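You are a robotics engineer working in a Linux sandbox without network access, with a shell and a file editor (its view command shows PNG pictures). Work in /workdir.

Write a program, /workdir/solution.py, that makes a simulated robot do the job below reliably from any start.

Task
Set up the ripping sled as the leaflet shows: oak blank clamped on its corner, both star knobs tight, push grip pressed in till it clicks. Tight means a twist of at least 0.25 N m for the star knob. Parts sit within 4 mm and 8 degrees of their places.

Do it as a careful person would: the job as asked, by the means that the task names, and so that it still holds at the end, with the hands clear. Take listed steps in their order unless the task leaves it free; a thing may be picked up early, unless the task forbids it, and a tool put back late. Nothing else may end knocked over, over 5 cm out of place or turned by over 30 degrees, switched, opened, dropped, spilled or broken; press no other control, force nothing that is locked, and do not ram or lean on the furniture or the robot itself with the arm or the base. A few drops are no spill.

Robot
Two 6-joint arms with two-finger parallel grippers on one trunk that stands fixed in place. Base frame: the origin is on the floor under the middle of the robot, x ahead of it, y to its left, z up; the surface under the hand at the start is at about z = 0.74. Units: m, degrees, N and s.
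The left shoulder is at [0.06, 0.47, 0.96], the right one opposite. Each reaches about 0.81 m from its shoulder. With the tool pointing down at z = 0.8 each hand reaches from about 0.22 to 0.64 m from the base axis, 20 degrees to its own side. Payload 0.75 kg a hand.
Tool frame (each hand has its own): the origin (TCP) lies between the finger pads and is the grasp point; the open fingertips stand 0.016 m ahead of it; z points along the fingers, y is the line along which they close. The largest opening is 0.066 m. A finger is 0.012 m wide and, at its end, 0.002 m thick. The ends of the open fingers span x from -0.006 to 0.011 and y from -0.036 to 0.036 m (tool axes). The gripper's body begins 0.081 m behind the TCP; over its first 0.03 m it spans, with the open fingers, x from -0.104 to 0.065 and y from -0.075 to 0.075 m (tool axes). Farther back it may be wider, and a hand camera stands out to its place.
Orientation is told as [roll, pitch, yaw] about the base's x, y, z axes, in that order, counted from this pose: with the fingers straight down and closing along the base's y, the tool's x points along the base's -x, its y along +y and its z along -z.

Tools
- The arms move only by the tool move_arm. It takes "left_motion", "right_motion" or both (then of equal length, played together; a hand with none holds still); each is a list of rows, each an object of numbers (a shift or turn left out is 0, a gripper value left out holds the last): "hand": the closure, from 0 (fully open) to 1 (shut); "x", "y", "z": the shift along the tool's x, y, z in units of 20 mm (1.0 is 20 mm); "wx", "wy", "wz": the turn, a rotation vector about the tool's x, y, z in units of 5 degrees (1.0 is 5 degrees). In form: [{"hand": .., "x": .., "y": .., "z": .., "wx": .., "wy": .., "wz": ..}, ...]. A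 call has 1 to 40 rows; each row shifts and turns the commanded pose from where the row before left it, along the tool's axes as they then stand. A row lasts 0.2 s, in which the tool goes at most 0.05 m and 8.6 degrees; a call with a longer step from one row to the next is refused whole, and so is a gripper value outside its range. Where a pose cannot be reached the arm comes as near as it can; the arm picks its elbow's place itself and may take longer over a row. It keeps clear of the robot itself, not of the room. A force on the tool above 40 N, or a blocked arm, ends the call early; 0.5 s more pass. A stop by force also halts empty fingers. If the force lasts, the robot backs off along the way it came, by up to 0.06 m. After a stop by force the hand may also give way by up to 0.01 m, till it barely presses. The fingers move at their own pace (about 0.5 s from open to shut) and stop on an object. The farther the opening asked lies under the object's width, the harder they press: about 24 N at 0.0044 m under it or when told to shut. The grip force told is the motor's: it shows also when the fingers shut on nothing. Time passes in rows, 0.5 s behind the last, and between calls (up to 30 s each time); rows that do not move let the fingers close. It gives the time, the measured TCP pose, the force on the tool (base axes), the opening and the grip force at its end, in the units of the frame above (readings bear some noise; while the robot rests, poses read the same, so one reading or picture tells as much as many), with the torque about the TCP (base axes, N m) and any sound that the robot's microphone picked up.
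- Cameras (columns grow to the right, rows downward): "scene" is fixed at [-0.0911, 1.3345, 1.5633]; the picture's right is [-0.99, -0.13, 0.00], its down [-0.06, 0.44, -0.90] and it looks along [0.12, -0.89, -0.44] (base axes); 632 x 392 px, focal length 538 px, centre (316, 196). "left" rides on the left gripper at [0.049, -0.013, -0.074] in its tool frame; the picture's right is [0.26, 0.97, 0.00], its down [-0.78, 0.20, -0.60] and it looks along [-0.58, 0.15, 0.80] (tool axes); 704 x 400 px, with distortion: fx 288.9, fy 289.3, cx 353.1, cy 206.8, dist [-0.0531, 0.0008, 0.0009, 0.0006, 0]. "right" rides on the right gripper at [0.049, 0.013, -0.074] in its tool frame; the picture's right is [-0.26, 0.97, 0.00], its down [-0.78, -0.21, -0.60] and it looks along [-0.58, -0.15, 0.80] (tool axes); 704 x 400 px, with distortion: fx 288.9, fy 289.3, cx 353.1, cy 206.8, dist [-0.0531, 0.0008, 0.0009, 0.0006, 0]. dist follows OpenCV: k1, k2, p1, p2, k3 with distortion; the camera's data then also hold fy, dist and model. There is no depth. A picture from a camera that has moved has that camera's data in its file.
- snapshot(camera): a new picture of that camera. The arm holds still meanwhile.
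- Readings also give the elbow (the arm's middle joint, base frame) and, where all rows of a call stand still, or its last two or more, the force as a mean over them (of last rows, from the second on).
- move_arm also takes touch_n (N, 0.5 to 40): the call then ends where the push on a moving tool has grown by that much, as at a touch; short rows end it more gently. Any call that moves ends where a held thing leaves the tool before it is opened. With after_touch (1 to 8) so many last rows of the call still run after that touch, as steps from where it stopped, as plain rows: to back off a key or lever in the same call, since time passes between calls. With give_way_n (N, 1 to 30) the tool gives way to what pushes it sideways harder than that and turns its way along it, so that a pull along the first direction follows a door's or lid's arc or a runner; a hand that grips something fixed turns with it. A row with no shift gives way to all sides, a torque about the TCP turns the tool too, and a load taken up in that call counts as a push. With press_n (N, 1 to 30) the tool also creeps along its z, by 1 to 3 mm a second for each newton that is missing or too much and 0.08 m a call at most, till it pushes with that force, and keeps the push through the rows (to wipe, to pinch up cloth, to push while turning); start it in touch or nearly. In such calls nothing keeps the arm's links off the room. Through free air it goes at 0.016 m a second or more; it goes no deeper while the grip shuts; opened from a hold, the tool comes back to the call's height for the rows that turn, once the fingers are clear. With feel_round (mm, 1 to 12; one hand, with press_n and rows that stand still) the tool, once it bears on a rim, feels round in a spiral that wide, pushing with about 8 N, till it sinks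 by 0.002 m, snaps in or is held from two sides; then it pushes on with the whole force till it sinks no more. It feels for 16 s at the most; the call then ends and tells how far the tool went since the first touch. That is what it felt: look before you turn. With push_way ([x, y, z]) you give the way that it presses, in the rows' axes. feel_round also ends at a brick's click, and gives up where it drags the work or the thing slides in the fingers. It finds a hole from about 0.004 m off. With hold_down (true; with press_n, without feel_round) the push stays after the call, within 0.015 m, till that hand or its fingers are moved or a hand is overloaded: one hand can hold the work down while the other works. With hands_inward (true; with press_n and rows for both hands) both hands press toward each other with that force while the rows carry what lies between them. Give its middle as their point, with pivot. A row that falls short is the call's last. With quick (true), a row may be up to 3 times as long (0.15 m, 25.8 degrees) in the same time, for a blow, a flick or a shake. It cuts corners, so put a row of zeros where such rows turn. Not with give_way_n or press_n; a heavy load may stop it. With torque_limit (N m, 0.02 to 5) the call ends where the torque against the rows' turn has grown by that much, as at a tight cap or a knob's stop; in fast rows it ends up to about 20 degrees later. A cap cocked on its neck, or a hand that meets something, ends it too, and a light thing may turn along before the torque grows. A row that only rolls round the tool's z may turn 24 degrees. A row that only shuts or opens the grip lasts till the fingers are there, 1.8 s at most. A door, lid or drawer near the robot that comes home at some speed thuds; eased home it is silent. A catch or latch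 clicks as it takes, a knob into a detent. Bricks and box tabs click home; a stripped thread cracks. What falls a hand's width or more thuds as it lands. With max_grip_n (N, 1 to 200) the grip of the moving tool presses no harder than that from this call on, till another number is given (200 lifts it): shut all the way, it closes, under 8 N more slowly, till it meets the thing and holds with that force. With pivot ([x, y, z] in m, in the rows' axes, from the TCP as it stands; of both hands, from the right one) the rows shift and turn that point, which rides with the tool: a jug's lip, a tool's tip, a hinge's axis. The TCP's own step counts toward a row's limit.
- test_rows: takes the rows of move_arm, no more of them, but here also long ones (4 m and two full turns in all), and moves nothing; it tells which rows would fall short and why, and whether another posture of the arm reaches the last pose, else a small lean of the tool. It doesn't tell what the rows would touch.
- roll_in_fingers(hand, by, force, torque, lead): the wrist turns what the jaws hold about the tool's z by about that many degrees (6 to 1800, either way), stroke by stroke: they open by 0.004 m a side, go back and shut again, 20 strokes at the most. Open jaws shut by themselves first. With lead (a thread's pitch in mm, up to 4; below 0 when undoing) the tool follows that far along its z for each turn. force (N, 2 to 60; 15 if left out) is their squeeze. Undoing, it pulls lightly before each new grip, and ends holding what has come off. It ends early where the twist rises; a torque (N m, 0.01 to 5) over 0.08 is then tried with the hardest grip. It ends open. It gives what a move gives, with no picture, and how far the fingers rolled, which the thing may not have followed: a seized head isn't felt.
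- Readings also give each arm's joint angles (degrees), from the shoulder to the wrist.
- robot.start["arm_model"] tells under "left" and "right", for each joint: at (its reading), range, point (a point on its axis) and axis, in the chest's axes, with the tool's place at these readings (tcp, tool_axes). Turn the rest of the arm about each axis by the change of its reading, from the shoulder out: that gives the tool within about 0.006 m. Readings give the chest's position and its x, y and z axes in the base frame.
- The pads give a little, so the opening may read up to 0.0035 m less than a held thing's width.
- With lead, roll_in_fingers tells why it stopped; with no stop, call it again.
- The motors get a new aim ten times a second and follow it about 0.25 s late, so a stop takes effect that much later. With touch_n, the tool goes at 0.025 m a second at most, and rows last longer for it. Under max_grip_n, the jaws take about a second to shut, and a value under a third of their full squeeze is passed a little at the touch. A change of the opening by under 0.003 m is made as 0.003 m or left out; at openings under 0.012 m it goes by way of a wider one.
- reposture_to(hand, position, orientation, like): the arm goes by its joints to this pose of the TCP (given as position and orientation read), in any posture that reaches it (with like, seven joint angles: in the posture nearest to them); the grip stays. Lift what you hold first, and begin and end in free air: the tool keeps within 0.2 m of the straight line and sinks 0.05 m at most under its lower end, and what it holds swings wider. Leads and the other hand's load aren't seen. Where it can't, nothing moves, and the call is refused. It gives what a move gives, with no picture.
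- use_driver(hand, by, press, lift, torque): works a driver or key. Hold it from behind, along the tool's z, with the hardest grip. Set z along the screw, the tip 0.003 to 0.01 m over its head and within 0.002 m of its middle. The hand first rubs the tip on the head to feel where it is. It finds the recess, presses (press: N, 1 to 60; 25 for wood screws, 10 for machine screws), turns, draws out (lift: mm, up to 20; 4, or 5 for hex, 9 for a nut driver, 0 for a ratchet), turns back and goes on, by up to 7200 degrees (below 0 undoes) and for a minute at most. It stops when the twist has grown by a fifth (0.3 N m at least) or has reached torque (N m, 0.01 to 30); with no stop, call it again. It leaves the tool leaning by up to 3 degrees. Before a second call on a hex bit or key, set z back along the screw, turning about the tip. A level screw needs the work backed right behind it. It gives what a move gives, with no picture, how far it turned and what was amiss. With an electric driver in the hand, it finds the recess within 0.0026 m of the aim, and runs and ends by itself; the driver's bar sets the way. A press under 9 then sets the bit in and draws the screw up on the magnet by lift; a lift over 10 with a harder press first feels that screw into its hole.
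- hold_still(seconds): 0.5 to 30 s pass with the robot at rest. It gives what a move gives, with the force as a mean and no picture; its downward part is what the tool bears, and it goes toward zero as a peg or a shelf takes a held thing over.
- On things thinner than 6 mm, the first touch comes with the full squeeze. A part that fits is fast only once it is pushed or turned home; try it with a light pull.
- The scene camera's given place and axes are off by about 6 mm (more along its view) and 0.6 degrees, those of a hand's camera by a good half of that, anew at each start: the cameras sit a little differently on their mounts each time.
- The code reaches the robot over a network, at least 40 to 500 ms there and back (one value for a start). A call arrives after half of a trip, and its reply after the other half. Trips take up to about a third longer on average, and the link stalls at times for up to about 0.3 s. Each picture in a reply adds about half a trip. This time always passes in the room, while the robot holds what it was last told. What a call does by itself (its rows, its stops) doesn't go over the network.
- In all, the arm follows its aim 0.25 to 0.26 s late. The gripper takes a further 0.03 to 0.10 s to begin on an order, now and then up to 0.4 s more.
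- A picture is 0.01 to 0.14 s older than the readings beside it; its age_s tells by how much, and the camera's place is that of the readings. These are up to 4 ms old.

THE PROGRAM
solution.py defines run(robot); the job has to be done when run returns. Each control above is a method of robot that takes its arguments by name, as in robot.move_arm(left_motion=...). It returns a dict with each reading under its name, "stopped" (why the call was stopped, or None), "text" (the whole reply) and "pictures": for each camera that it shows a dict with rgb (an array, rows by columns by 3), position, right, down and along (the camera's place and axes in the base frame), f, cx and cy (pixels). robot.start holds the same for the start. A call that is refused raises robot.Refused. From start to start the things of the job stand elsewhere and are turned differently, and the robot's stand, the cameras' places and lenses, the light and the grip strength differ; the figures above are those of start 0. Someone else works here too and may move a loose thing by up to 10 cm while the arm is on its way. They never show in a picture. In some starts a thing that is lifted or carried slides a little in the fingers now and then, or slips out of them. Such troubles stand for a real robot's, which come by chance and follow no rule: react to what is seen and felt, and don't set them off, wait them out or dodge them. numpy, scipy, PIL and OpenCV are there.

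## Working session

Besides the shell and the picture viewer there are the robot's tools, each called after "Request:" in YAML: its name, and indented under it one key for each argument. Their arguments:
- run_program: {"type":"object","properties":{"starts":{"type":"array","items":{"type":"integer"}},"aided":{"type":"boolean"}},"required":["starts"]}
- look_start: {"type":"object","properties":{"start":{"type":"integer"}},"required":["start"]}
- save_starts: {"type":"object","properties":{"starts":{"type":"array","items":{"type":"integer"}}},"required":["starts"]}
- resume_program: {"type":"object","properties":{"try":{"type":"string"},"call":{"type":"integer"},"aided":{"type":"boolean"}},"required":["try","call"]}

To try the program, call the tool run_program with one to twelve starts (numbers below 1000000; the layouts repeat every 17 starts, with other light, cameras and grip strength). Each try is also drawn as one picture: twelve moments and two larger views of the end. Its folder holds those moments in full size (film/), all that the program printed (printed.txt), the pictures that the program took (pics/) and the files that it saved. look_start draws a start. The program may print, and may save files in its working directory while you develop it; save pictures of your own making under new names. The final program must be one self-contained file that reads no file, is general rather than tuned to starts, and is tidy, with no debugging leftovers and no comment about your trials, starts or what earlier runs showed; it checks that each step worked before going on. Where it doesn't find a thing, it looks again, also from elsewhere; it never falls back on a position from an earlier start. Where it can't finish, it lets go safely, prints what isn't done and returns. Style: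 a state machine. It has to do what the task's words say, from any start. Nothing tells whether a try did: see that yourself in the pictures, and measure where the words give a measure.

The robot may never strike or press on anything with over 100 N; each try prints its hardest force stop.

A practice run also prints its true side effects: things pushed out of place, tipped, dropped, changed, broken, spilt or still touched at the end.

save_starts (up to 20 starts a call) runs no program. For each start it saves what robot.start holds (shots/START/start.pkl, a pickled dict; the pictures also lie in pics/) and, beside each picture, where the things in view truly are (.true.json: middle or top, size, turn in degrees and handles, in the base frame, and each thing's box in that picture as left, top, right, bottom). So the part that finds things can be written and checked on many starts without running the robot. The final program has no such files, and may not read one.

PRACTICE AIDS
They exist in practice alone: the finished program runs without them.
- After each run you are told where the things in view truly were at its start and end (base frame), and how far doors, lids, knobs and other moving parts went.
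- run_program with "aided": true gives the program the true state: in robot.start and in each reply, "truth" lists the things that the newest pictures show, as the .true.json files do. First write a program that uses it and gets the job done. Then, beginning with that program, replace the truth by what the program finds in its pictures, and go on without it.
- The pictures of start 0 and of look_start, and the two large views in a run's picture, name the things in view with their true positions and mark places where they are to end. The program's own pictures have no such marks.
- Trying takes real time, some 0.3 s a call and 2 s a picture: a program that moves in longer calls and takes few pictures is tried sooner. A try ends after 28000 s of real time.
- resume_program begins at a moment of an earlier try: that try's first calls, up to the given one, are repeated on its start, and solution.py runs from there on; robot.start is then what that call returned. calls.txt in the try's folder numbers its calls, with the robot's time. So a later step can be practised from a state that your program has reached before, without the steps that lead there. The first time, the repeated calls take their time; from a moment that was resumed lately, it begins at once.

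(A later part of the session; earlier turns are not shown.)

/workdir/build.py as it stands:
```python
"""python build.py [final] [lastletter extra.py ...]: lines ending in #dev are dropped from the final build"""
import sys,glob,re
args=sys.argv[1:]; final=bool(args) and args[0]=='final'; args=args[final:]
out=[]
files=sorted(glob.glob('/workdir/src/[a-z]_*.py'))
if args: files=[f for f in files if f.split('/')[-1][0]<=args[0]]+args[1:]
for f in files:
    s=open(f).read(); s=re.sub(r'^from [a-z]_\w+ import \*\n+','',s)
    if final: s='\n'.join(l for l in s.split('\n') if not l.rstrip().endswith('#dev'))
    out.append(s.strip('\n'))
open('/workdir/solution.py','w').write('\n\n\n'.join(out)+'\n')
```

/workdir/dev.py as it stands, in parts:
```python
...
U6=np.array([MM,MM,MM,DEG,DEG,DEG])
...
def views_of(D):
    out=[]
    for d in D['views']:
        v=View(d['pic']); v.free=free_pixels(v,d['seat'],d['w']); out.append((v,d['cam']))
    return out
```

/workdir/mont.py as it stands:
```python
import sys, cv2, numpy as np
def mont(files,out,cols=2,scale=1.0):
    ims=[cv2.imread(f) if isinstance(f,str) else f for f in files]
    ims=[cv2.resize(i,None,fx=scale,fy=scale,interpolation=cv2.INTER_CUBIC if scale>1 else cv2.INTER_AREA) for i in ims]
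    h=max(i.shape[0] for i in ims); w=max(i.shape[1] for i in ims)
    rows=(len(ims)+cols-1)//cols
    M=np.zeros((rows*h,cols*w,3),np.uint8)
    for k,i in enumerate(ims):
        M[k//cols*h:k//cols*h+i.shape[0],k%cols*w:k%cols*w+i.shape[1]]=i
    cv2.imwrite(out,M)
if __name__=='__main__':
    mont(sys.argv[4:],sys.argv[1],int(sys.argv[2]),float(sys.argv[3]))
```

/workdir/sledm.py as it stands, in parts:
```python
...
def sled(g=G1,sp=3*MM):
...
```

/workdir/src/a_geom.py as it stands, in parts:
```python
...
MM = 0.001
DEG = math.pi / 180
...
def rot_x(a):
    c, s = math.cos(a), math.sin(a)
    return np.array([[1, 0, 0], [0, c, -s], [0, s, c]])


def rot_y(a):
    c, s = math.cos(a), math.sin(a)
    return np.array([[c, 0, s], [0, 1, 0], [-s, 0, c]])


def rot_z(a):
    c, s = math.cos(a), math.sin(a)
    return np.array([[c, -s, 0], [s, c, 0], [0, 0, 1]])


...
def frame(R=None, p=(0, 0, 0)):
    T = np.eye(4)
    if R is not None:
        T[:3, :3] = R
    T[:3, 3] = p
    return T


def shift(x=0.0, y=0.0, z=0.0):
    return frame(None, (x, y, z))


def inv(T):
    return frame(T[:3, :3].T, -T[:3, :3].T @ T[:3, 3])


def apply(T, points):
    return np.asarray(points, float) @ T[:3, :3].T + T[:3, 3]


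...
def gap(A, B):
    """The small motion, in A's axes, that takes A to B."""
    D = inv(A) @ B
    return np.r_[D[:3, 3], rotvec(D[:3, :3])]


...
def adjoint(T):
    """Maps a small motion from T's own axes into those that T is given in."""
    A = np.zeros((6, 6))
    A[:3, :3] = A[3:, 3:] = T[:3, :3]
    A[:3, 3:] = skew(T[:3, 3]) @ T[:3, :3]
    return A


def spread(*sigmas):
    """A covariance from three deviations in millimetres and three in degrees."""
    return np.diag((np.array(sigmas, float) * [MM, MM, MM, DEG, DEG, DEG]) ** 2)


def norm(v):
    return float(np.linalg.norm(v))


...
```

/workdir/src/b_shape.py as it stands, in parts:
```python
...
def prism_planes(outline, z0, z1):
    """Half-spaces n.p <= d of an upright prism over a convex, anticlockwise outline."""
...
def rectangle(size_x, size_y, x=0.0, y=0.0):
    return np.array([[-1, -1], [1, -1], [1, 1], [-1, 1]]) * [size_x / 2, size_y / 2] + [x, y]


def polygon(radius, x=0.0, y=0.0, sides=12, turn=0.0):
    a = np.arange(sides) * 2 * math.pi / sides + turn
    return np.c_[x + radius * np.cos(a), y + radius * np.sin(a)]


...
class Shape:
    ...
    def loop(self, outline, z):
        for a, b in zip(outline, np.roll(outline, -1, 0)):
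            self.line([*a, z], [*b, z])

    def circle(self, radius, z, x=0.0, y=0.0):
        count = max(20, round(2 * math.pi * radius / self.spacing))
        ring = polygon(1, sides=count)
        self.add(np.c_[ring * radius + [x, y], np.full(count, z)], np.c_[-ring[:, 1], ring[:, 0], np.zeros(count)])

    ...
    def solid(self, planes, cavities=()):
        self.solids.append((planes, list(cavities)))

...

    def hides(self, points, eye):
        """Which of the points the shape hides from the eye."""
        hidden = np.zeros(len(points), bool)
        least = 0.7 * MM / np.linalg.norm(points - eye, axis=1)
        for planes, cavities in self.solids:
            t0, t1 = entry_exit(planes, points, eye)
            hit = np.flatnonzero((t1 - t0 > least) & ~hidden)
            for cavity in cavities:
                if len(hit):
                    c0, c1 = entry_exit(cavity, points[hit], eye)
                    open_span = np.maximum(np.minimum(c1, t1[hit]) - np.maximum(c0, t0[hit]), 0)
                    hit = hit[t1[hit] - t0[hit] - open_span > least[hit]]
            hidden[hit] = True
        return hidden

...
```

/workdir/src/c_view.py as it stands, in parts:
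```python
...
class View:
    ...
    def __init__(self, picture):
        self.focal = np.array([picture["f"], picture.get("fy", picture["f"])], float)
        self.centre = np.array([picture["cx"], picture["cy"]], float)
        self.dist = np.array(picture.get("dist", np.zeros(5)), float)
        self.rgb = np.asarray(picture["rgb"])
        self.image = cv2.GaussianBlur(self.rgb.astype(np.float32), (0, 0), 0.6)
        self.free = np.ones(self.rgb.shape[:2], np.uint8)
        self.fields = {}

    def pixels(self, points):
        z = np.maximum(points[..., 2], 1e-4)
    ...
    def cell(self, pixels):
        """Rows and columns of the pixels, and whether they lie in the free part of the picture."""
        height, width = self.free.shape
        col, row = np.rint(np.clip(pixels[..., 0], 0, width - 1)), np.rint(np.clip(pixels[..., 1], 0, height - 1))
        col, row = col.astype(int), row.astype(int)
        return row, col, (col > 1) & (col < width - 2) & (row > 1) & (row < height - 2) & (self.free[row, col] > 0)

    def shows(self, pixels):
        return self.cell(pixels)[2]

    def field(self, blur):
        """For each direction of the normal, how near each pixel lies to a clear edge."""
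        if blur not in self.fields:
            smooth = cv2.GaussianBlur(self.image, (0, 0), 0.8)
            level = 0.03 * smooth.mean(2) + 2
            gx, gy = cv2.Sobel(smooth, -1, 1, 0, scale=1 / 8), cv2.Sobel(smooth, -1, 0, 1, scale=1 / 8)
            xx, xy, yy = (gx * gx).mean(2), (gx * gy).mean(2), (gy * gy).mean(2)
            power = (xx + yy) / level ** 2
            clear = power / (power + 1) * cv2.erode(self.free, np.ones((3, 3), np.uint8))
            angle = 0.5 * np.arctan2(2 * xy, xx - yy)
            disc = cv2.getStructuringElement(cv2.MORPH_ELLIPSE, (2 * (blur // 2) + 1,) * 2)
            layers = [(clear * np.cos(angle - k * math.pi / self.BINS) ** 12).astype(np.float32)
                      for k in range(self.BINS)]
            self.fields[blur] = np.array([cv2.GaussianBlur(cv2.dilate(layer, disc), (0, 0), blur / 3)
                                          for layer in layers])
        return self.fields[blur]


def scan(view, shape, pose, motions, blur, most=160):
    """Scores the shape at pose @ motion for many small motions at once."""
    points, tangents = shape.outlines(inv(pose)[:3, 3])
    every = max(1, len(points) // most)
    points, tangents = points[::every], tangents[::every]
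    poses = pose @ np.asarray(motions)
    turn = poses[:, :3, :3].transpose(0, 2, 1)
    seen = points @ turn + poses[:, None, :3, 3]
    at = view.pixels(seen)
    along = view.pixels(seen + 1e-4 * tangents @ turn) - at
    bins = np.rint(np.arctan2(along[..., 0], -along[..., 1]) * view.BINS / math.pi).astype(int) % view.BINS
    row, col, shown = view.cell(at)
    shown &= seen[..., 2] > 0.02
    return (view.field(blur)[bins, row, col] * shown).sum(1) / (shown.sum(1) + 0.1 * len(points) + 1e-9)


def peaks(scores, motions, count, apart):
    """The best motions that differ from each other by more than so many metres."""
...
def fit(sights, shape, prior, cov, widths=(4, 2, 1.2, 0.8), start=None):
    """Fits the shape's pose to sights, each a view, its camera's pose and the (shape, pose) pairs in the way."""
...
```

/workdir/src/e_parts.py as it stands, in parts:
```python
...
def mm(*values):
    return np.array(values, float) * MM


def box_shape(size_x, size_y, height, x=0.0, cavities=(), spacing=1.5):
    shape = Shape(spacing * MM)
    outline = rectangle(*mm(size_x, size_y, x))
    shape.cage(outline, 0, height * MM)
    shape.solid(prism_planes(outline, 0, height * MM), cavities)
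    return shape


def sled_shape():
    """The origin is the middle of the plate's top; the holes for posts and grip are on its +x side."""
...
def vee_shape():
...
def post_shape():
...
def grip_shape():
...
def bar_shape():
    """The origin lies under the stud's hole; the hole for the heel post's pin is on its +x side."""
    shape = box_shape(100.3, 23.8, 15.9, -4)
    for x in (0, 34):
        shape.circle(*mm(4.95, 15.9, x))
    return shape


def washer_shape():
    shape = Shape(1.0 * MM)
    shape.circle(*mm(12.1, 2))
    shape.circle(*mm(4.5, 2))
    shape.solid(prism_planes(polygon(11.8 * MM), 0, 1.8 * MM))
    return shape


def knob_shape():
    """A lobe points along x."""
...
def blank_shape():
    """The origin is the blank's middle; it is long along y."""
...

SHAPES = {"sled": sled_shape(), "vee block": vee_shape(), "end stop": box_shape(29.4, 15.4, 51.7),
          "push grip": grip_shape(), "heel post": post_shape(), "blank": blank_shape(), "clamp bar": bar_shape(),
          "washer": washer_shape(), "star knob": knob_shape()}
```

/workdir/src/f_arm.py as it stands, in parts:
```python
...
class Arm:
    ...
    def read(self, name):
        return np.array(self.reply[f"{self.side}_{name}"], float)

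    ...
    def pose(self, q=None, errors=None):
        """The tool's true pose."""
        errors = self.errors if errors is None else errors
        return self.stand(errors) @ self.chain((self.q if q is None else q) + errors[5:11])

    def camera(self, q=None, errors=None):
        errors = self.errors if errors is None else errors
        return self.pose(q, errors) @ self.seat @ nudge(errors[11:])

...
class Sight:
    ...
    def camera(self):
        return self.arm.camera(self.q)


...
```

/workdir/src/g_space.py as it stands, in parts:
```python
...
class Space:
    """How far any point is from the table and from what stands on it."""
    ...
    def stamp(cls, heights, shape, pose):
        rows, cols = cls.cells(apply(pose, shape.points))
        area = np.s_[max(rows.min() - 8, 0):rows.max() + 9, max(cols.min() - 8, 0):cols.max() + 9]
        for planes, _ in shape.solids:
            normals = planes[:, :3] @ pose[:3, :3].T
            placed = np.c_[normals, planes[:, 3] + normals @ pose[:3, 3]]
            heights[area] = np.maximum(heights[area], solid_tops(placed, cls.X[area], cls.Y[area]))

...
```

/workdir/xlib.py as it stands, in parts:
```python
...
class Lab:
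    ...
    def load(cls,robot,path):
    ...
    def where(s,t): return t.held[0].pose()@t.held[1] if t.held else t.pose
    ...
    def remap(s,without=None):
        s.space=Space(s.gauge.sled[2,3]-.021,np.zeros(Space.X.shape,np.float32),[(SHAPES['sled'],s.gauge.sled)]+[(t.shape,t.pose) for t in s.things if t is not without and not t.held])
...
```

View /workdir/v/a.png

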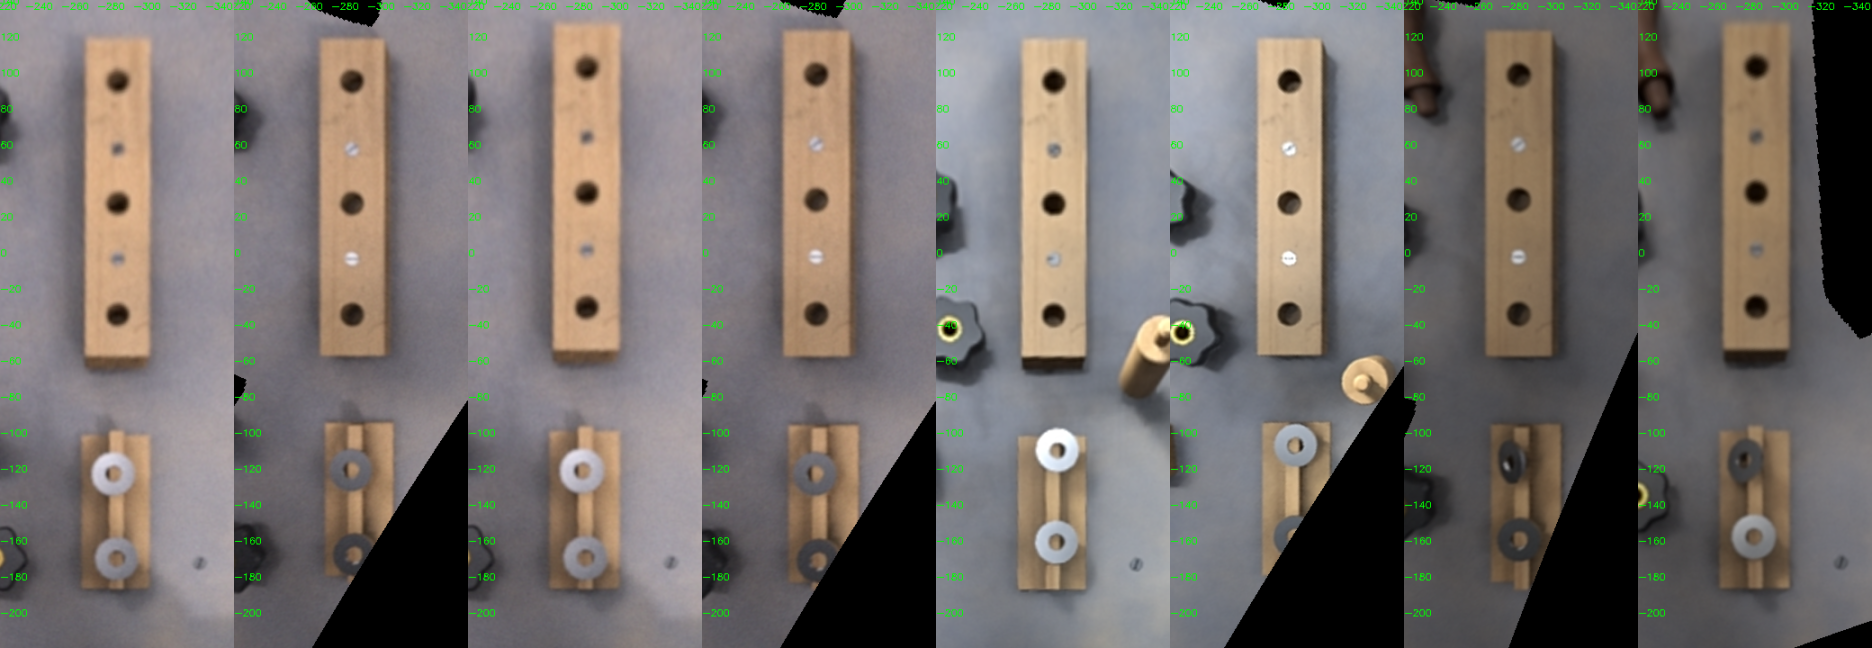

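```bash
cd /workdir
cat > col.py <<'E'
from dev import *
from e_parts import *
import matplotlib; matplotlib.use('Agg'); import matplotlib.pyplot as plt
E
./py col.py 2>&1 | tail -1; cat > col.py <<'E'
from dev import *
from e_parts import *
D=pickle.load(open('v/survey13.pkl','rb')); S={}
for n in D:
    for (v,c),d in zip(views_of(D[n]),D[n]['views']):
        im=cv2.GaussianBlur(v.image,(0,0),1.0)+8; L=np.log(im); f=np.dstack([L[...,0]-L[...,1],L[...,2]-L[...,1],L.mean(2)])
        g=f[(v.free>0)&(np.abs(f[...,0])<.16)&(f[...,2]>4.2)&(f[...,2]-f[...,0]>0)&(f[...,1]-f[...,0]>-.2)]
        if len(g)<3000: continue
        w=np.median(g,0); S.setdefault('white',[]).append(w)
        s=D[n]['sled'][:3,3]
        extra=[dict(name='sled',centre=s+[0,0,0]),dict(name='rack',centre=s+[.075,-.285,0]),dict(name='table',centre=s+[.1,.0,-.02]),dict(name='table',centre=s+[-.1,.2,-.02])]
        for t in D[n]['truth']+extra:
            if t['name'] in('ripping sled','leaflet'): continue
            p=np.array(t['centre'])
            if t['name'] in('star knob',): p=p+[0.012,0,.012]
            if t['name'] in('washer',): p=p+[0,0.008,0]
            C=apply(inv(c),p); uv=v.pixels(C); r,k,ok=v.cell(uv)
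            if ok and C[2]>.05 and norm(C)<.45: S.setdefault(t['name'],[]).append(f[r,k]-w)
for k,a in S.items():
    a=np.array(a); print(f'{k:16s}',len(a),*[np.percentile(a[:,i],[5,25,50,75,95]) for i in range(3)])
E
./py col.py
```

```text
ModuleNotFoundError: No module named 'matplotlib'
white            291 [-0.03  0.01  0.02  0.03  0.05] [-0.02  0.    0.02  0.03  0.06] [4.68 4.84 4.96 5.07 5.22]
clamp bar        163 [0.5  0.65 0.7  0.75 0.86] [-0.11 -0.09 -0.07 -0.06 -0.04] [-1.58 -0.58 -0.35 -0.25 -0.13]
vee block        131 [0.26 0.27 0.28 0.28 0.29] [-0.24 -0.22 -0.21 -0.2  -0.18] [-1.18 -0.98 -0.85 -0.71 -0.54]
sled             177 [0.11 0.12 0.12 0.13 0.13] [-0.29 -0.28 -0.27 -0.26 -0.24] [-0.06  0.03  0.11  0.21  0.33]
table            206 [-0.01 -0.01 -0.   -0.    0.23] [-0.14  0.    0.01  0.01  0.02] [-1.16 -0.05  0.06  0.17  0.32]
heel post        177 [0.18 0.21 0.23 0.24 0.27] [-0.38 -0.35 -0.33 -0.31 -0.27] [-1.06 -0.88 -0.71 -0.48 -0.06]
short oak blank  67 [0.19 0.2  0.21 0.23 0.24] [-0.43 -0.4  -0.38 -0.36 -0.35] [-0.51 -0.23 -0.04  0.06  0.19]
star knob        196 [-0.05 -0.03 -0.02 -0.01  0.01] [-0.04  0.    0.01  0.03  0.04] [-0.89 -0.78 -0.6  -0.42 -0.1 ]
end stop         142 [0.61 0.71 0.74 0.76 0.79] [-0.3  -0.26 -0.23 -0.2  -0.15] [-1.67 -1.33 -1.22 -1.1  -0.51]
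washer           113 [-0.05 -0.03 -0.02 -0.01  0.03] [-0.06 -0.02  0.    0.02  0.06] [-0.6  -0.27  0.31  0.67  0.81]
rubber ring      129 [-0.01 -0.01 -0.    0.    0.01] [-0.01 -0.    0.    0.01  0.02] [-0.18 -0.14 -0.12 -0.07  0.01]
push grip        77 [0.22 0.25 0.28 0.29 0.31] [-0.24 -0.22 -0.2  -0.17 -0.14] [-0.93 -0.77 -0.58 -0.47 -0.3 ]
rack             62 [0.15 0.16 0.16 0.17 0.18] [-0.29 -0.27 -0.26 -0.25 -0.24] [-0.29  0.09  0.17  0.3   0.5 ]
walnut socket knob 22 [0.24 0.25 0.27 0.3  0.33] [-0.25 -0.22 -0.19 -0.17 -0.17] [-1.07 -0.96 -0.76 -0.68 -0.58]
ash socket knob  2 [0.1  0.1  0.11 0.11 0.12] [-0.3  -0.29 -0.28 -0.27 -0.27] [0.03 0.07 0.11 0.16 0.19]
padauk shaft     1 [0.78 0.78 0.78 0.78 0.78] [-0.26 -0.26 -0.26 -0.26 -0.26] [-1.12 -1.12 -1.12 -1.12 -1.12]
```

```bash
cd /workdir && ./py - <<'E'
import re
s=open('src/e_parts.py').read()
s=s.replace('''SHAPES = {''','''def rack_shape():
    shape = box_shape(176, 36, 20, spacing=2.5)
    for x in (-65, 65):
        shape.circle(*mm(6.5, 20, x))
    return shape


def rail_shape():
    """The holder of the washers: a flat foot with a ridge along it."""
    shape = box_shape(90, 38, 4, spacing=2)
    ridge = rectangle(*mm(90, 8))
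    shape.loop(ridge, 12 * MM)
    shape.solid(prism_planes(ridge, 0, 12 * MM))
    return shape


SHAPES = {''').replace('''"star knob": knob_shape()}''','''"star knob": knob_shape(), "rack": rack_shape(), "rail": rail_shape()}''')
open('src/e_parts.py','w').write(s)
E
./py - <<'E'
from dev import *
from e_parts import *
import e_parts
D=pickle.load(open('v/survey13.pkl','rb'))
for n in (3,5,8):
    V=views_of(D[n]); s=D[n]['sled'][:3,3]
    P=shift(s[0]-.141,s[1]-.285,.74); sg=[(v,c,[]) for v,c in V if norm(c[:3,3]-P[:3,3])<.4]
    for L,W,H in((90,38,2),(90,38,3),(90,38,4),(90,38,5),(88,38,3),(90,36,3),(88,36,3),(90,40,3)):
        sh=box_shape(L,W,H,spacing=2); r=rectangle(*mm(L,8)); sh.loop(r,.012); sh.solid(prism_planes(r,0,.012))
        m=fit(sg,sh,P,spread(3,3,.3,.1,.1,2),(4,2,1.2,.8,.8)); print(n,L,W,H,round(m.score,3),gap(P,m.pose)/U6)
    P=shift(s[0]+.031,s[1]-.285,.74); m=fit(sg,SHAPES['rack'],P,spread(3,3,1,.1,.1,2),(4,2,1.2,.8,.8)); print('rack',round(m.score,3),gap(P,m.pose)/U6)
E
```

```text
3 90 38 2 0.58 [-1.08 -0.18  0.26  0.02  0.   -0.45]
3 90 38 3 0.596 [-1.08 -0.24  0.16  0.02  0.   -0.41]
3 90 38 4 0.611 [-1.08 -0.28  0.05  0.01  0.   -0.38]
3 90 38 5 0.619 [-1.08 -0.33 -0.06  0.    0.   -0.32]
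3 88 38 3 0.569 [-1.65 -0.21  0.12  0.02  0.01 -0.57]
3 90 36 3 0.443 [-1.02 -0.09  0.04  0.01  0.   -2.75]
3 88 36 3 0.446 [-1.83 -0.04  0.01  0.    0.   -3.22]
3 90 40 3 0.672 [-1.1  -0.37 -0.14 -0.   -0.   -0.02]
rack 0.769 [ 0.26 -0.38 -1.72  0.   -0.06 -0.07]
5 90 38 2 0.526 [-1.05  0.13  0.2   0.02  0.   -0.36]
5 90 38 3 0.534 [-0.67  0.1   0.1   0.01  0.01 -0.37]
5 90 38 4 0.539 [-0.54  0.06 -0.01  0.01  0.02 -0.36]
5 90 38 5 0.554 [-1.37  0.02  0.14  0.01 -0.01 -0.28]
5 88 38 3 0.527 [-1.05  0.08  0.3   0.02 -0.01 -0.38]
5 90 36 3 0.375 [-0.84  0.34 -0.22  0.01  0.02 -1.84]
5 88 36 3 0.349 [-0.61  0.35 -0.25  0.01  0.02 -1.88]
5 90 40 3 0.62 [-0.53 -0.04  0.07 -0.01  0.    0.08]
rack 0.685 [ 0.87 -0.1  -1.76 -0.02 -0.    0.08]
8 90 38 2 0.593 [-1.49  0.01  0.05  0.    0.   -0.28]
8 90 38 3 0.606 [-1.49  0.02 -0.17 -0.02  0.01 -0.24]
8 90 38 4 0.601 [-1.47  0.03 -0.38 -0.02  0.02 -0.19]
8 90 38 5 0.587 [-1.42 -0.02 -0.4   0.01  0.   -0.26]
8 88 38 3 0.594 [-1.83  0.03 -0.18 -0.01  0.02 -0.15]
8 90 36 3 0.437 [-1.48 -0.92 -0.07 -0.05 -0.   -0.32]
8 88 36 3 0.422 [-1.81 -0.87 -0.24 -0.05  0.02  0.04]
8 90 40 3 0.672 [-1.54  0.08  0.09  0.   -0.01 -0.3 ]
rack 0.764 [-0.14 -0.32 -1.7   0.03 -0.04 -0.13]
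```

```bash
cd /workdir && sed -i 's/box_shape(176, 36, 20, spacing=2.5)/box_shape(176, 36, 18, spacing=2.5)/; s/mm(6.5, 20, x)/mm(6.5, 18, x)/; s/box_shape(90, 38, 4, spacing=2)/box_shape(90, 40, 4, spacing=2)/' src/e_parts.py && ./py - <<'E'
s=open('src/e_parts.py').read()
i=s.index('SHAPES = {')
s=s[:i]+'''def rest(height, about_x=0, about_y=0):
    return frame(rot_y(about_y * DEG) @ rot_x(about_x * DEG), (0, 0, height * MM))


class Kind:
    """One kind of thing.

    tint: its log red and log blue against green, beside the table's; rests: the ways it can lie, the usual one
    first; alike: how many turns about its z leave it the same; pinches: where the fingers may take it, each as
    the point between the pads, the axis they close along, the width there and a demerit.
    """

    def __init__(self, name, shape, tint, rests, alike, pinches=(), count=1):
        self.name, self.shape, self.tint, self.rests, self.count = name, shape, tint, rests, count
        self.alike = np.array([frame(rot_z(2 * math.pi * k / alike)) for k in range(alike)])
        self.round = alike > 12
        self.pinches = pinches
        self.middle = (shape.points.min(0) + shape.points.max(0)) / 2
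        self.radius = float(np.linalg.norm(shape.points - self.middle, axis=1).max())

    def lying(self, pose):
        """The number of the rest that this pose comes nearest to."""
        return int(np.argmax([(way @ self.alike)[:, 2, :3] @ pose[2, :3] for way in self.rests]) // len(self.alike))


SLED = Kind("sled", sled_shape(), (0.12, -0.27), [rest(21)], 1)
RACK = Kind("rack", rack_shape(), (0.16, -0.26), [rest(0)], 2)
RAIL = Kind("washer rail", rail_shape(), (0.17, -0.28), [rest(0)], 2)
VEE = Kind("vee block", vee_shape(), (0.28, -0.21), [rest(0), rest(24, 0, 90), rest(18, 90), rest(29.8, 180)], 2,
           [((0, 0, 15), "y", 36, 0), ((15, 0, 19), "y", 36, 1.5), ((-15, 0, 19), "y", 36, 1.5), ((0, 0, 17), "x", 48, 0.3)], 2)
STOP = Kind("end stop", box_shape(29.4, 15.4, 51.7), (0.74, -0.23), [rest(0), rest(7.7, 90), rest(14.7, 0, 90)], 2,
            [((0, 0, 33), "y", 16, 0), ((0, 0, 33), "x", 30, 0.2), ((0, 0, 43), "y", 16, 0.8), ((0, 0, 43), "x", 30, 1)], 2)
GRIP = Kind("push grip", grip_shape(), (0.28, -0.2), [rest(10.1, 0, 83)], 24,
            [((0, 0, 31), "y", 18.6, 0), ((0, 0, 60), "y", 34.8, 1.5)])
POST = Kind("heel post", post_shape(), (0.23, -0.33), [rest(0), rest(11, 0, 90)], 24,
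            [((0, 0, 38), "y", 22, 0), ((0, 0, 52), "y", 22, 0.8)], 2)
BLANK = Kind("blank", blank_shape(), (0.21, -0.38), [rest(14.9)], 2,
             [((0, y, 0), axis, 30, abs(y) / 12) for axis in "xz" for y in (0, -22, 22)])
BAR = Kind("clamp bar", bar_shape(), (0.7, -0.07), [rest(0), rest(11.9, 90)], 1,
           [((-4, 0, 9), "y", 24, 0), ((17, 0, 9), "y", 24, 0.6), ((-22, 0, 9), "y", 24, 0.8), ((-20, 0, 8), "z", 16, 2)], 2)
WASHER = Kind("washer", washer_shape(), None, [rest(0), rest(5, 0, 38)], 24,
              [((0, 0, 1), "y", 24, 0), ((0, 0, 3.6), "y", 24, 1)], 2)
KNOB = Kind("star knob", knob_shape(), (0, 0), [rest(0), rest(8.4, 0, 60), rest(23, 180)], 6,
            [((0, 0, 17), "y", 33.5, 0)], 2)
KINDS = [RACK, RAIL, BLANK, BAR, VEE, STOP, POST, GRIP, KNOB, WASHER]
'''
open('src/e_parts.py','w').write(s)
E
mv src/h_plan.py old_h_plan.py; cat > src/h_find.py <<'E'
from g_space import *


# ---------------------------------------------------------------- finding things

class Thing:
    """A thing on the table, in a hand, or in its seat on the sled."""

    def __init__(self, kind, pose):
        self.kind, self.pose = kind, pose
        self.seat = None

    @property
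    def middle(self):
        return apply(self.pose, self.kind.middle)


def bodies(things, but=None):
    return [(thing.kind.shape, thing.pose) for thing in things if thing is not but]


def likeness(view, tint):
    """How much each pixel has this tint; no tint at all stands for black."""
    colour = view.colour()
    off = np.linalg.norm(colour[..., :2] - np.float32(tint), axis=2) / (0.045 + 0.14 * norm(tint))
    return np.exp(-0.5 * off ** 2) * (1 if any(tint) else np.clip(-colour[..., 2] / 0.25 - 0.6, 0, 1))


def from_above(sight, image, height):
    """The image as it would lie on a level plane, cell by cell, and which cells it covers."""
    seen = apply(inv(sight.camera), np.stack([Space.X, Space.Y, np.full(Space.X.shape, height)], -1)[::4, ::4])
    covered = (seen[..., 2] > 0.55 * np.hypot(seen[..., 0], seen[..., 1])) & (np.linalg.norm(seen, axis=2) < 0.62)
    at = np.dstack([sight.view.pixels(seen), covered]).astype(np.float32)
    at = cv2.warpAffine(at, np.array([[4.0, 0, 0], [0, 4, 0]]), Space.X.shape[::-1])
    both = cv2.remap(np.dstack([image, sight.view.free]).astype(np.float32), at[..., :2], None, cv2.INTER_NEAREST)
    return both[..., 0], both[..., 1] * (at[..., 2] > 0.999)


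def colour_seeds(kind, way, sights, count):
    """The poses on the table where the pictures show the most of this kind's colour within its footprint."""
    middle = apply(way, kind.middle)
    level = 0 if kind is SLED else middle[2]
    layers = [from_above(sight, likeness(sight.view, kind.tint), level + way[2, 3] * (kind is SLED)) for sight in sights]
    plan = sum(image * covered for image, covered in layers) / (sum(covered for _, covered in layers) + 0.4)
    footprint = (apply(way, kind.shape.points) - middle)[:, :2]
    half = int(kind.radius / Space.CELL) + 6
    yaws, responses = np.arange(0, 180, 6 if kind.radius > 0.045 else 30) * DEG, []
    for yaw in yaws:
        inside = np.zeros((2 * half + 1,) * 2, np.float32)
        corners = np.rint((footprint @ rot_z(yaw)[:2, :2].T)[:, ::-1] / Space.CELL + half).astype(np.int32)
        cv2.fillConvexPoly(inside, cv2.convexHull(corners), 1)
        around = cv2.dilate(inside, np.ones((9, 9))) - inside
        responses.append(cv2.filter2D(plan, -1, inside / inside.sum() - 0.7 * around / around.sum()))
    best, seeds = np.max(responses, 0), []
    while len(seeds) < count and best.max() > 0.12:
        cell = np.unravel_index(best.argmax(), best.shape)
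        spot = np.array([Space.X[cell], Space.Y[cell], 0])
        seeds.append(frame(rot_z(yaws[np.argmax([response[cell] for response in responses])]), spot))
        best[np.hypot(Space.X - spot[0], Space.Y - spot[1]) < max(0.025, kind.radius / 2)] = 0
    return seeds
E
```

```text
(no output)
```

```bash
cd /workdir && ./py - <<'E'
s=open('src/c_view.py').read()
s=s.replace('''        self.fields = {}

    def pixels''','''        self.fields, self.colours = {}, None

    def pixels''')
s=s.replace('''            self.fields[blur] = np.array([cv2.GaussianBlur(cv2.dilate(layer, disc), (0, 0), blur / 3)
                                          for layer in layers])
        return self.fields[blur]
''','''            self.fields[blur] = np.uint8([255 * cv2.GaussianBlur(cv2.dilate(layer, disc), (0, 0), blur / 3)
                                          for layer in layers])
        return self.fields[blur]

    def colour(self):
        """Log red and log blue against green, less the grey table's, and log brightness less that around."""
        if self.colours is None:
            logs = np.log(cv2.GaussianBlur(self.image, (0, 0), 1.0) + 8)
            tint, level = logs[..., ::2] - logs[..., 1:2], logs.mean(2)
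            grey = tint[(self.free > 0) & (level > 4.2) & (np.abs(tint[..., 0]) < 0.16)
                        & (tint[..., 1] - tint[..., 0] > -0.2)]
            white = np.median(grey, axis=0) if len(grey) > 2000 else 0.02
            around = cv2.medianBlur(np.uint8(np.where(self.free > 0, level, 4.8) * 40), 91) / 40
            self.colours = np.dstack([tint - white, level - around]).astype(np.float16)
        return self.colours.astype(np.float32)
''')
s=s.replace('''    return (view.field(blur)[bins, row, col] * shown).sum(1) / (shown.sum(1) + 0.1 * len(points) + 1e-9)''','''    return (view.field(blur)[bins, row, col] * shown).sum(1) / (255 * (shown.sum(1) + 0.1 * len(points) + 1e-9))''')
open('src/c_view.py','w').write(s)
E
cat > src/h_find.py <<'E'
from g_space import *


# ---------------------------------------------------------------- finding things

class Thing:
    """A thing on the table, in a hand, or in its seat on the sled."""

    def __init__(self, kind, pose):
        self.kind, self.pose = kind, pose
        self.seat = None

    @property
    def middle(self):
        return apply(self.pose, self.kind.middle)


def bodies(things, but=None):
    return [(thing.kind.shape, thing.pose) for thing in things if thing is not but]


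def likeness(view, tint):
    """How much each pixel has this tint; no tint at all stands for black."""
    colour = view.colour()
    off = np.linalg.norm(colour[..., :2] - np.float32(tint), axis=2) / (0.045 + 0.14 * norm(tint))
    return np.exp(-0.5 * off ** 2) * (1 if any(tint) else np.clip(-colour[..., 2] / 0.25 - 0.4, 0, 1))


def from_above(sight, image, height):
    """The image laid on a level plane, cell by cell; zero where it doesn't reach."""
    x, y = Space.X[::4, ::4], Space.Y[::4, ::4]
    seen = apply(inv(sight.camera), np.stack([x, y, np.full(x.shape, height)], -1))
    covered = (seen[..., 2] > 0.55 * np.hypot(seen[..., 0], seen[..., 1])) & (np.linalg.norm(seen, axis=2) < 0.62)
    at = np.dstack([sight.view.pixels(seen), covered]).astype(np.float32)
    at = cv2.warpAffine(at, np.array([[4.0, 0, 0], [0, 4, 0]]), Space.X.shape[::-1])
    return cv2.remap(image, np.where(at[..., 2:] > 0.999, at[..., :2], np.float32(-9)), None, cv2.INTER_NEAREST)


def colour_seeds(kind, way, sights, floor, count):
    """The places on the table where the pictures show the most of this kind's colour within its footprint."""
    middle = apply(way, kind.middle)
    total = sum(from_above(sight, np.float32(np.dstack([likeness(sight.view, kind.tint) * sight.view.free,
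                                                        sight.view.free])), floor + middle[2]) for sight in sights)
    plan = total[..., 0] / (total[..., 1] + 0.4)
    footprint = (apply(way, kind.shape.points) - middle)[:, :2]
    half = int(kind.radius / Space.CELL) + 6
    yaws, responses = np.arange(0, 180, 6 if kind.radius > 0.045 else 30) * DEG, []
    for yaw in yaws:
        inside = np.zeros((2 * half + 1,) * 2, np.float32)
        corners = np.rint((footprint @ rot_z(yaw)[:2, :2].T)[:, ::-1] / Space.CELL + half).astype(np.int32)
        cv2.fillConvexPoly(inside, cv2.convexHull(corners), 1)
        around = cv2.dilate(inside, np.ones((9, 9))) - inside
        responses.append(cv2.filter2D(plan, -1, inside / inside.sum() - 0.7 * around / around.sum()))
    best, seeds = np.max(responses, 0), []
    while len(seeds) < count and best.max() > 0.12:
        cell = np.unravel_index(best.argmax(), best.shape)
        spot = (Space.X[cell], Space.Y[cell], floor)
        seeds.append(frame(rot_z(yaws[np.argmax([response[cell] for response in responses])]), spot))
        best[np.hypot(Space.X - spot[0], Space.Y - spot[1]) < max(0.025, kind.radius / 2)] = 0
    return seeds


def nearest(sights, kind, spot, count):
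    """The sights that show the most of a thing at this spot from nearest by."""
    ring = spot + np.c_[polygon(0.7 * kind.radius), np.full(12, 0.01)]
    worth = []
    for sight in sights:
        seen = apply(inv(sight.camera), ring)
        worth.append((sight.view.shows(sight.view.pixels(seen)) & (seen[:, 2] > 0.03)).mean() / norm(seen.mean(0)))
    return [sights[k] for k in np.argsort(worth)[::-1][:count] if worth[k] > 1.1]


def resting(kind, pose, across, turn, rise=1.0, lean=0.3):
    """How far a resting thing may be from a pose, in its own axes; millimetres and degrees."""
    if kind.leans:
        rise, lean = max(rise, 3), max(lean, 7)
    change = adjoint(inv(pose) @ shift(*apply(pose, kind.middle)))
    return change @ spread(across, across, rise, lean, lean, turn) @ change.T


def lay_over(kind, pose, cov, sights, others, widths=(4, 2.5, 1.5, 1, 0.8)):
    return fit([(sight.view, sight.camera, others) for sight in sights], kind.shape, pose, cov, widths)


def search(kind, way, seed, reach, sights, others, keep=2):
    """Looks for a thing that lies this way within reach of the seed, and gives its best matches."""
    sights = nearest(sights, kind, seed[:3, 3], 6)
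    if not sights:
        return []
    if kind.radius > 0.045:
        yaws = [a + half for a in range(-8, 9, 4) for half in (0, 180)[:3 - len(kind.alike)]]
    else:
        upright = abs(way[2, 2]) > 0.99
        yaws = [0] if upright and kind.round else np.arange(0, 360 / (len(kind.alike) if upright else 1), 12)
    steps = np.arange(-reach, reach + MM, 3 * MM)
    shifts = np.array([shift(x, y) for x in steps for y in steps])
    poses, scores = [], []
    for yaw in yaws:
        pose = seed @ frame(rot_z(yaw * DEG)) @ shift(*-apply(way, kind.middle)[:2]) @ way
        poses.append(shifts @ pose)
        scores.append(sum(scan(sight.view, kind.shape, inv(sight.camera) @ pose, inv(pose) @ poses[-1],
                               5 if norm(sight.camera[:3, 3] - seed[:3, 3]) > 0.22 else 9, 80) for sight in sights[:3]))
    return [lay_over(kind, pose, resting(kind, pose, 4, 6), sights, others)
            for pose in peaks(np.concatenate(scores), np.concatenate(poses), keep, 9 * MM)]


def tinted(kind, pose, sights):
    """How much of this kind's colour the pictures show at a pose."""
    inner = apply(pose, 0.6 * kind.shape.points[::5] + 0.4 * kind.middle)
    values = []
    for sight in nearest(sights, kind, apply(pose, kind.middle), 4):
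        row, col, shown = sight.view.cell(sight.view.pixels(apply(inv(sight.camera), inner)))
        values += list(likeness(sight.view, kind.tint)[row[shown], col[shown]])
    return np.mean(values) if values else 0.0
E
./py - <<'E'
s=open('/workdir/src/e_parts.py').read()
s=s.replace("pinches=(), count=1):","pinches=(), count=1, leans=False):").replace("        self.pinches = pinches\n","        self.pinches, self.leans = pinches, leans\n")
s=s.replace('''((0, 0, 60), "y", 34.8, 1.5)])''','''((0, 0, 60), "y", 34.8, 1.5)], leans=True)''').replace('''((0, 0, 3.6), "y", 24, 1)], 2)''','''((0, 0, 3.6), "y", 24, 1)], 2, leans=True)''')
open('/workdir/src/e_parts.py','w').write(s)
E
cat > tfind.py <<'E'
from dev import *
from h_find import *
D=pickle.load(open('v/survey13.pkl','rb'))
class S: pass
NAMES={'short oak blank':'blank','ripping sled':'sled'}
def sights_of(n):
    out=[]
    for v,c in views_of(D[n]): s=S(); s.view,s.camera=v,c; out.append(s)
    return out
if __name__=='__main__':
  for n in map(int,sys.argv[1:]):
    sights=sights_of(n); sled=D[n]['sled']; known=[Thing(SLED,sled)]; print('start',n)
    for kind in KINDS:
        t0=time.time(); res=[]
        if kind.tint is None:
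            rail=[t for t in known if t.kind is RAIL][0]
            for way,z in((kind.rests[0],.012),(kind.rests[1],.005)): res+=search(kind,way,rail.pose@shift(z=z),.048,sights,bodies(known),4)
        else:
            for seed in colour_seeds(kind,kind.rests[0],sights,.74,kind.count+4):
                r=search(kind,kind.rests[0],seed,.009,sights,bodies(known))
                if r: res.append(max(r,key=lambda m:m.merit))
        res.sort(key=lambda m:-m.merit); tr=[np.array(t['centre']) for t in D[n]['truth'] if NAMES.get(t['name'],t['name'])==kind.name]
        txt=''
        for m in res[:kind.count+(2 if kind.tint else 4)]:
            p=apply(m.pose,kind.middle); e=min([norm(p-c) for c in tr] or [0])
            txt+=f' | {m.score:.2f} c{tinted(kind,m.pose,sights) if kind.tint else 0:.2f} e{e*1000:.0f}'
        known+=[Thing(kind,m.pose) for m in res[:kind.count]]
        print(f'  {kind.name:12s}{time.time()-t0:4.1f}s',txt)
E
./py tfind.py 0 6 10
```

```text
start 0
  rack         3.8s  | 0.81 c0.90 e0 | 0.60 c0.82 e0 | 0.39 c0.84 e0
  washer rail  1.8s  | 0.73 c0.86 e0 | 0.60 c0.82 e0 | 0.54 c0.83 e0
  blank        1.6s  | 0.68 c0.90 e1 | 0.49 c0.80 e51 | 0.45 c0.85 e58
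  clamp bar    2.3s  | 0.75 c0.83 e1 | 0.64 c0.84 e1 | 0.55 c0.82 e8 | 0.49 c0.81 e15
  vee block    1.8s  | 0.75 c0.88 e1 | 0.74 c0.89 e1 | 0.39 c0.66 e406 | 0.30 c0.61 e525
  end stop     1.4s  | 0.80 c0.83 e1 | 0.75 c0.88 e0 | 0.43 c0.71 e456 | 0.38 c0.70 e375
  heel post    1.7s  | 0.66 c0.83 e1 | 0.62 c0.90 e1 | 0.35 c0.21 e259 | 0.29 c0.54 e228
  push grip    1.8s  | 0.63 c0.77 e31 | 0.45 c0.70 e880 | 0.38 c0.56 e895
  star knob    1.8s  | 0.32 c0.74 e677 | 0.32 c0.74 e612 | 0.32 c0.69 e537 | 0.30 c0.69 e602
  washer       1.3s  | 0.69 c0.00 e213 | 0.66 c0.00 e214 | 0.65 c0.00 e214 | 0.64 c0.00 e214 | 0.00 c0.00 e215 | 0.00 c0.00 e143
start 6
  rack         3.3s  | 0.75 c0.94 e0 | 0.49 c0.94 e0 | 0.47 c0.87 e0
  washer rail  1.7s  | 0.57 c0.92 e0 | 0.56 c0.91 e0 | 0.55 c0.88 e0
  blank        1.8s  | 0.63 c0.95 e0 | 0.46 c0.86 e56 | 0.44 c0.89 e51
  clamp bar    2.6s  | 0.80 c0.78 e1 | 0.78 c0.65 e0 | 0.59 c0.65 e8 | 0.57 c0.79 e9
  vee block    1.5s  | 0.72 c0.89 e1 | 0.68 c0.71 e0 | 0.41 c0.62 e406 | 0.30 c0.22 e609
  end stop     1.5s  | 0.80 c0.94 e0 | 0.76 c0.84 e1 | 0.40 c0.68 e378 | 0.38 c0.54 e444
  heel post    1.9s  | 0.71 c0.85 e1 | 0.69 c0.89 e1 | 0.34 c0.25 e374 | 0.30 c0.27 e313
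  push grip    1.8s  | 0.47 c0.75 e903 | 0.39 c0.89 e773 | 0.31 c0.31 e972
  star knob    1.7s  | 0.43 c0.75 e741 | 0.34 c0.69 e677 | 0.33 c0.58 e675 | 0.33 c0.63 e616
  washer       1.3s  | 0.86 c0.00 e228 | 0.89 c0.00 e217 | 0.88 c0.00 e218 | 0.79 c0.00 e218 | 0.79 c0.00 e217 | 0.00 c0.00 e219
start 10
  rack         3.5s  | 0.79 c0.94 e0 | 0.48 c0.88 e0 | 0.47 c0.87 e0
  washer rail  1.9s  | 0.65 c0.90 e0 | 0.62 c0.92 e0 | 0.60 c0.88 e0
  blank        1.8s  | 0.71 c0.93 e0 | 0.47 c0.89 e53 | 0.45 c0.83 e54
  clamp bar    2.3s  | 0.85 c0.80 e1 | 0.84 c0.65 e0 | 0.63 c0.80 e3 | 0.55 c0.67 e16
  vee block    2.0s  | 0.77 c0.91 e1 | 0.73 c0.87 e0 | 0.42 c0.80 e322 | 0.35 c0.78 e10
  end stop     1.3s  | 0.82 c0.83 e1 | 0.81 c0.72 e0 | 0.45 c0.65 e25 | 0.43 c0.74 e425
  heel post    1.5s  | 0.79 c0.93 e2 | 0.77 c0.88 e1 | 0.36 c0.22 e184 | 0.32 c0.40 e139
  push grip    1.6s  | 0.72 c0.58 e31 | 0.36 c0.86 e634 | 0.38 c0.00 e625
  star knob    1.8s  | 0.35 c0.76 e676 | 0.35 c0.70 e681 | 0.34 c0.68 e617 | 0.33 c0.67 e608
  washer       1.3s  | 0.88 c0.00 e146 | 0.92 c0.00 e144 | 0.83 c0.00 e147 | 0.96 c0.00 e149 | 0.78 c0.00 e85 | 0.00 c0.00 e149
```

```bash
cd /workdir && ./py - <<'E'
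s=open('src/b_shape.py').read()
s=s.replace('''    def hides(self''','''    def cloud(self):
        """Points on all creases and turned surfaces."""
        r, z, _, _, x, y = self.turned[::2].T
        return np.vstack([self.points] + [np.c_[x + r * c, y + r * s, z] for c, s in polygon(1, sides=8)])

    def hides(self''')
open('src/b_shape.py','w').write(s)
s=open('src/e_parts.py').read()
s=s.replace('''        self.middle = (shape.points.min(0) + shape.points.max(0)) / 2
        self.radius = float(np.linalg.norm(shape.points - self.middle, axis=1).max())''','''        self.cloud = shape.cloud()
        self.middle = (self.cloud.min(0) + self.cloud.max(0)) / 2
        self.radius = float(np.linalg.norm(self.cloud - self.middle, axis=1).max())''')
open('src/e_parts.py','w').write(s)
s=open('src/g_space.py').read()
s=s.replace("apply(pose, shape.points)","apply(pose, shape.cloud())")
open('src/g_space.py','w').write(s)
s=open('src/h_find.py').read()
s=s.replace("kind.shape.points","kind.cloud")
s=s.replace("def colour_seeds(kind, way, sights, floor, count):","def colour_seeds(kind, way, sights, floor, taken, count):")
s=s.replace("plan = total[..., 0] / (total[..., 1] + 0.4)","plan = total[..., 0] / (total[..., 1] + 0.4 + len(sights) / 12) * ~taken")
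open('src/h_find.py','w').write(s)
s=open('tfind.py').read()
s=s.replace("sights,.74,kind.count+4)","sights,.74,taken,kind.count+4)").replace("t0=time.time(); res=[]","t0=time.time(); res=[]; H=np.zeros(Space.X.shape,np.float32)\n        for t in known: Space.stamp(H,t.kind.shape,shift(z=-.74)@t.pose)\n        taken=H>.001")
open('tfind.py','w').write(s)
E
./py tfind.py 0 6 10
```

```text
start 0
  rack         3.3s  | 0.81 c0.90 e0 | 0.64 c0.91 e0 | 0.48 c0.56 e0
  washer rail  2.1s  | 0.57 c0.61 e0 | 0.49 c0.70 e0 | 0.39 c0.84 e0
  blank        2.3s  | 0.68 c0.90 e1 | 0.49 c0.80 e51 | 0.45 c0.85 e58
  clamp bar    2.4s  | 0.75 c0.83 e1 | 0.64 c0.84 e1 | 0.55 c0.82 e8 | 0.49 c0.81 e15
  vee block    1.6s  | 0.75 c0.88 e1 | 0.74 c0.89 e1 | 0.39 c0.86 e10 | 0.30 c0.61 e524
  end stop     1.6s  | 0.80 c0.83 e1 | 0.75 c0.88 e0 | 0.43 c0.71 e456 | 0.38 c0.70 e375
  heel post    1.7s  | 0.62 c0.90 e1 | 0.35 c0.30 e259 | 0.29 c0.58 e228 | 0.29 c0.53 e223
  push grip    1.8s  | 0.66 c0.89 e1 | 0.36 c0.27 e748 | 0.36 c0.54 e713
  star knob    1.9s  | 0.57 c0.51 e2 | 0.32 c0.73 e612 | 0.32 c0.67 e537 | 0.30 c0.67 e602
  washer       1.7s  | 0.75 c0.00 e0 | 0.68 c0.00 e0 | 0.54 c0.00 e5 | 0.54 c0.00 e5 | 0.54 c0.00 e5 | 0.53 c0.00 e4
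start 6
  rack         3.4s  | 0.75 c0.94 e0 | 0.59 c0.76 e0 | 0.51 c0.80 e0
  washer rail  1.9s  | 0.56 c0.48 e0 | 0.40 c0.86 e0 | 0.38 c0.86 e0
  blank        1.9s  | 0.63 c0.95 e0 | 0.46 c0.86 e56 | 0.44 c0.89 e51
  clamp bar    2.7s  | 0.80 c0.78 e1 | 0.78 c0.65 e0 | 0.59 c0.65 e8 | 0.57 c0.79 e9
  vee block    1.6s  | 0.72 c0.88 e1 | 0.68 c0.71 e0 | 0.41 c0.62 e406 | 0.30 c0.58 e287
  end stop     1.5s  | 0.80 c0.94 e0 | 0.76 c0.84 e1 | 0.40 c0.68 e378 | 0.39 c0.53 e444
  heel post    1.7s  | 0.71 c0.88 e1 | 0.34 c0.35 e374 | 0.30 c0.28 e313 | 0.24 c0.57 e201
  push grip    1.8s  | 0.57 c0.91 e0 | 0.50 c0.57 e927 | 0.47 c0.90 e2
  star knob    1.8s  | 0.69 c0.34 e1 | 0.63 c0.48 e1 | 0.34 c0.69 e677 | 0.33 c0.57 e675
  washer       1.6s  | 0.85 c0.00 e1 | 0.75 c0.00 e1 | 0.73 c0.00 e1 | 0.56 c0.00 e1 | 0.56 c0.00 e2 | 0.55 c0.00 e2
start 10
  rack         3.2s  | 0.79 c0.94 e0 | 0.63 c0.74 e0 | 0.55 c0.82 e0
  washer rail  1.8s  | 0.63 c0.48 e0 | 0.42 c0.83 e0 | 0.38 c0.89 e0
  blank        2.2s  | 0.71 c0.93 e0 | 0.47 c0.89 e53 | 0.45 c0.83 e54
  clamp bar    2.2s  | 0.85 c0.80 e1 | 0.84 c0.65 e0 | 0.63 c0.80 e3 | 0.55 c0.67 e16
  vee block    2.1s  | 0.77 c0.91 e1 | 0.73 c0.87 e0 | 0.35 c0.78 e10 | 0.34 c0.54 e191
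  end stop     1.4s  | 0.82 c0.83 e1 | 0.81 c0.71 e0 | 0.81 c0.72 e0 | 0.43 c0.74 e425
  heel post    1.6s  | 0.79 c0.93 e2 | 0.76 c0.88 e1 | 0.36 c0.32 e184 | 0.32 c0.42 e139
  push grip    1.9s  | 0.74 c0.89 e1 | 0.38 c0.39 e633 | 0.36 c0.58 e617
  star knob    1.8s  | 0.72 c0.38 e1 | 0.35 c0.76 e676 | 0.34 c0.67 e617 | 0.33 c0.65 e608
  washer       1.6s  | 0.80 c0.00 e1 | 0.80 c0.00 e1 | 0.79 c0.00 e1 | 0.79 c0.00 e0 | 0.77 c0.00 e1 | 0.77 c0.00 e0
```

```bash
cd /workdir && cat > t1.py <<'E'
from tfind import *
ims=[]
for n in (0,10):
    sights=sights_of(n)
    for kind,z in((KNOB,.012),(KNOB,.02),(POST,.037)):
        total = sum(from_above(s, np.float32(np.dstack([likeness(s.view, kind.tint) * s.view.free,s.view.free])), .74+z) for s in sights)
        plan=total[...,0]/(total[...,1]+2.4); ims.append(cv2.cvtColor(np.uint8(255*plan[::-1,::-1][60:340]),cv2.COLOR_GRAY2BGR))
    ims.append(cv2.cvtColor(np.uint8(12*total[...,1][::-1,::-1][60:340]),cv2.COLOR_GRAY2BGR))
mont(ims,'v/a.png',2,1.2)
E
./py t1.py
```

```text
(no output)
```

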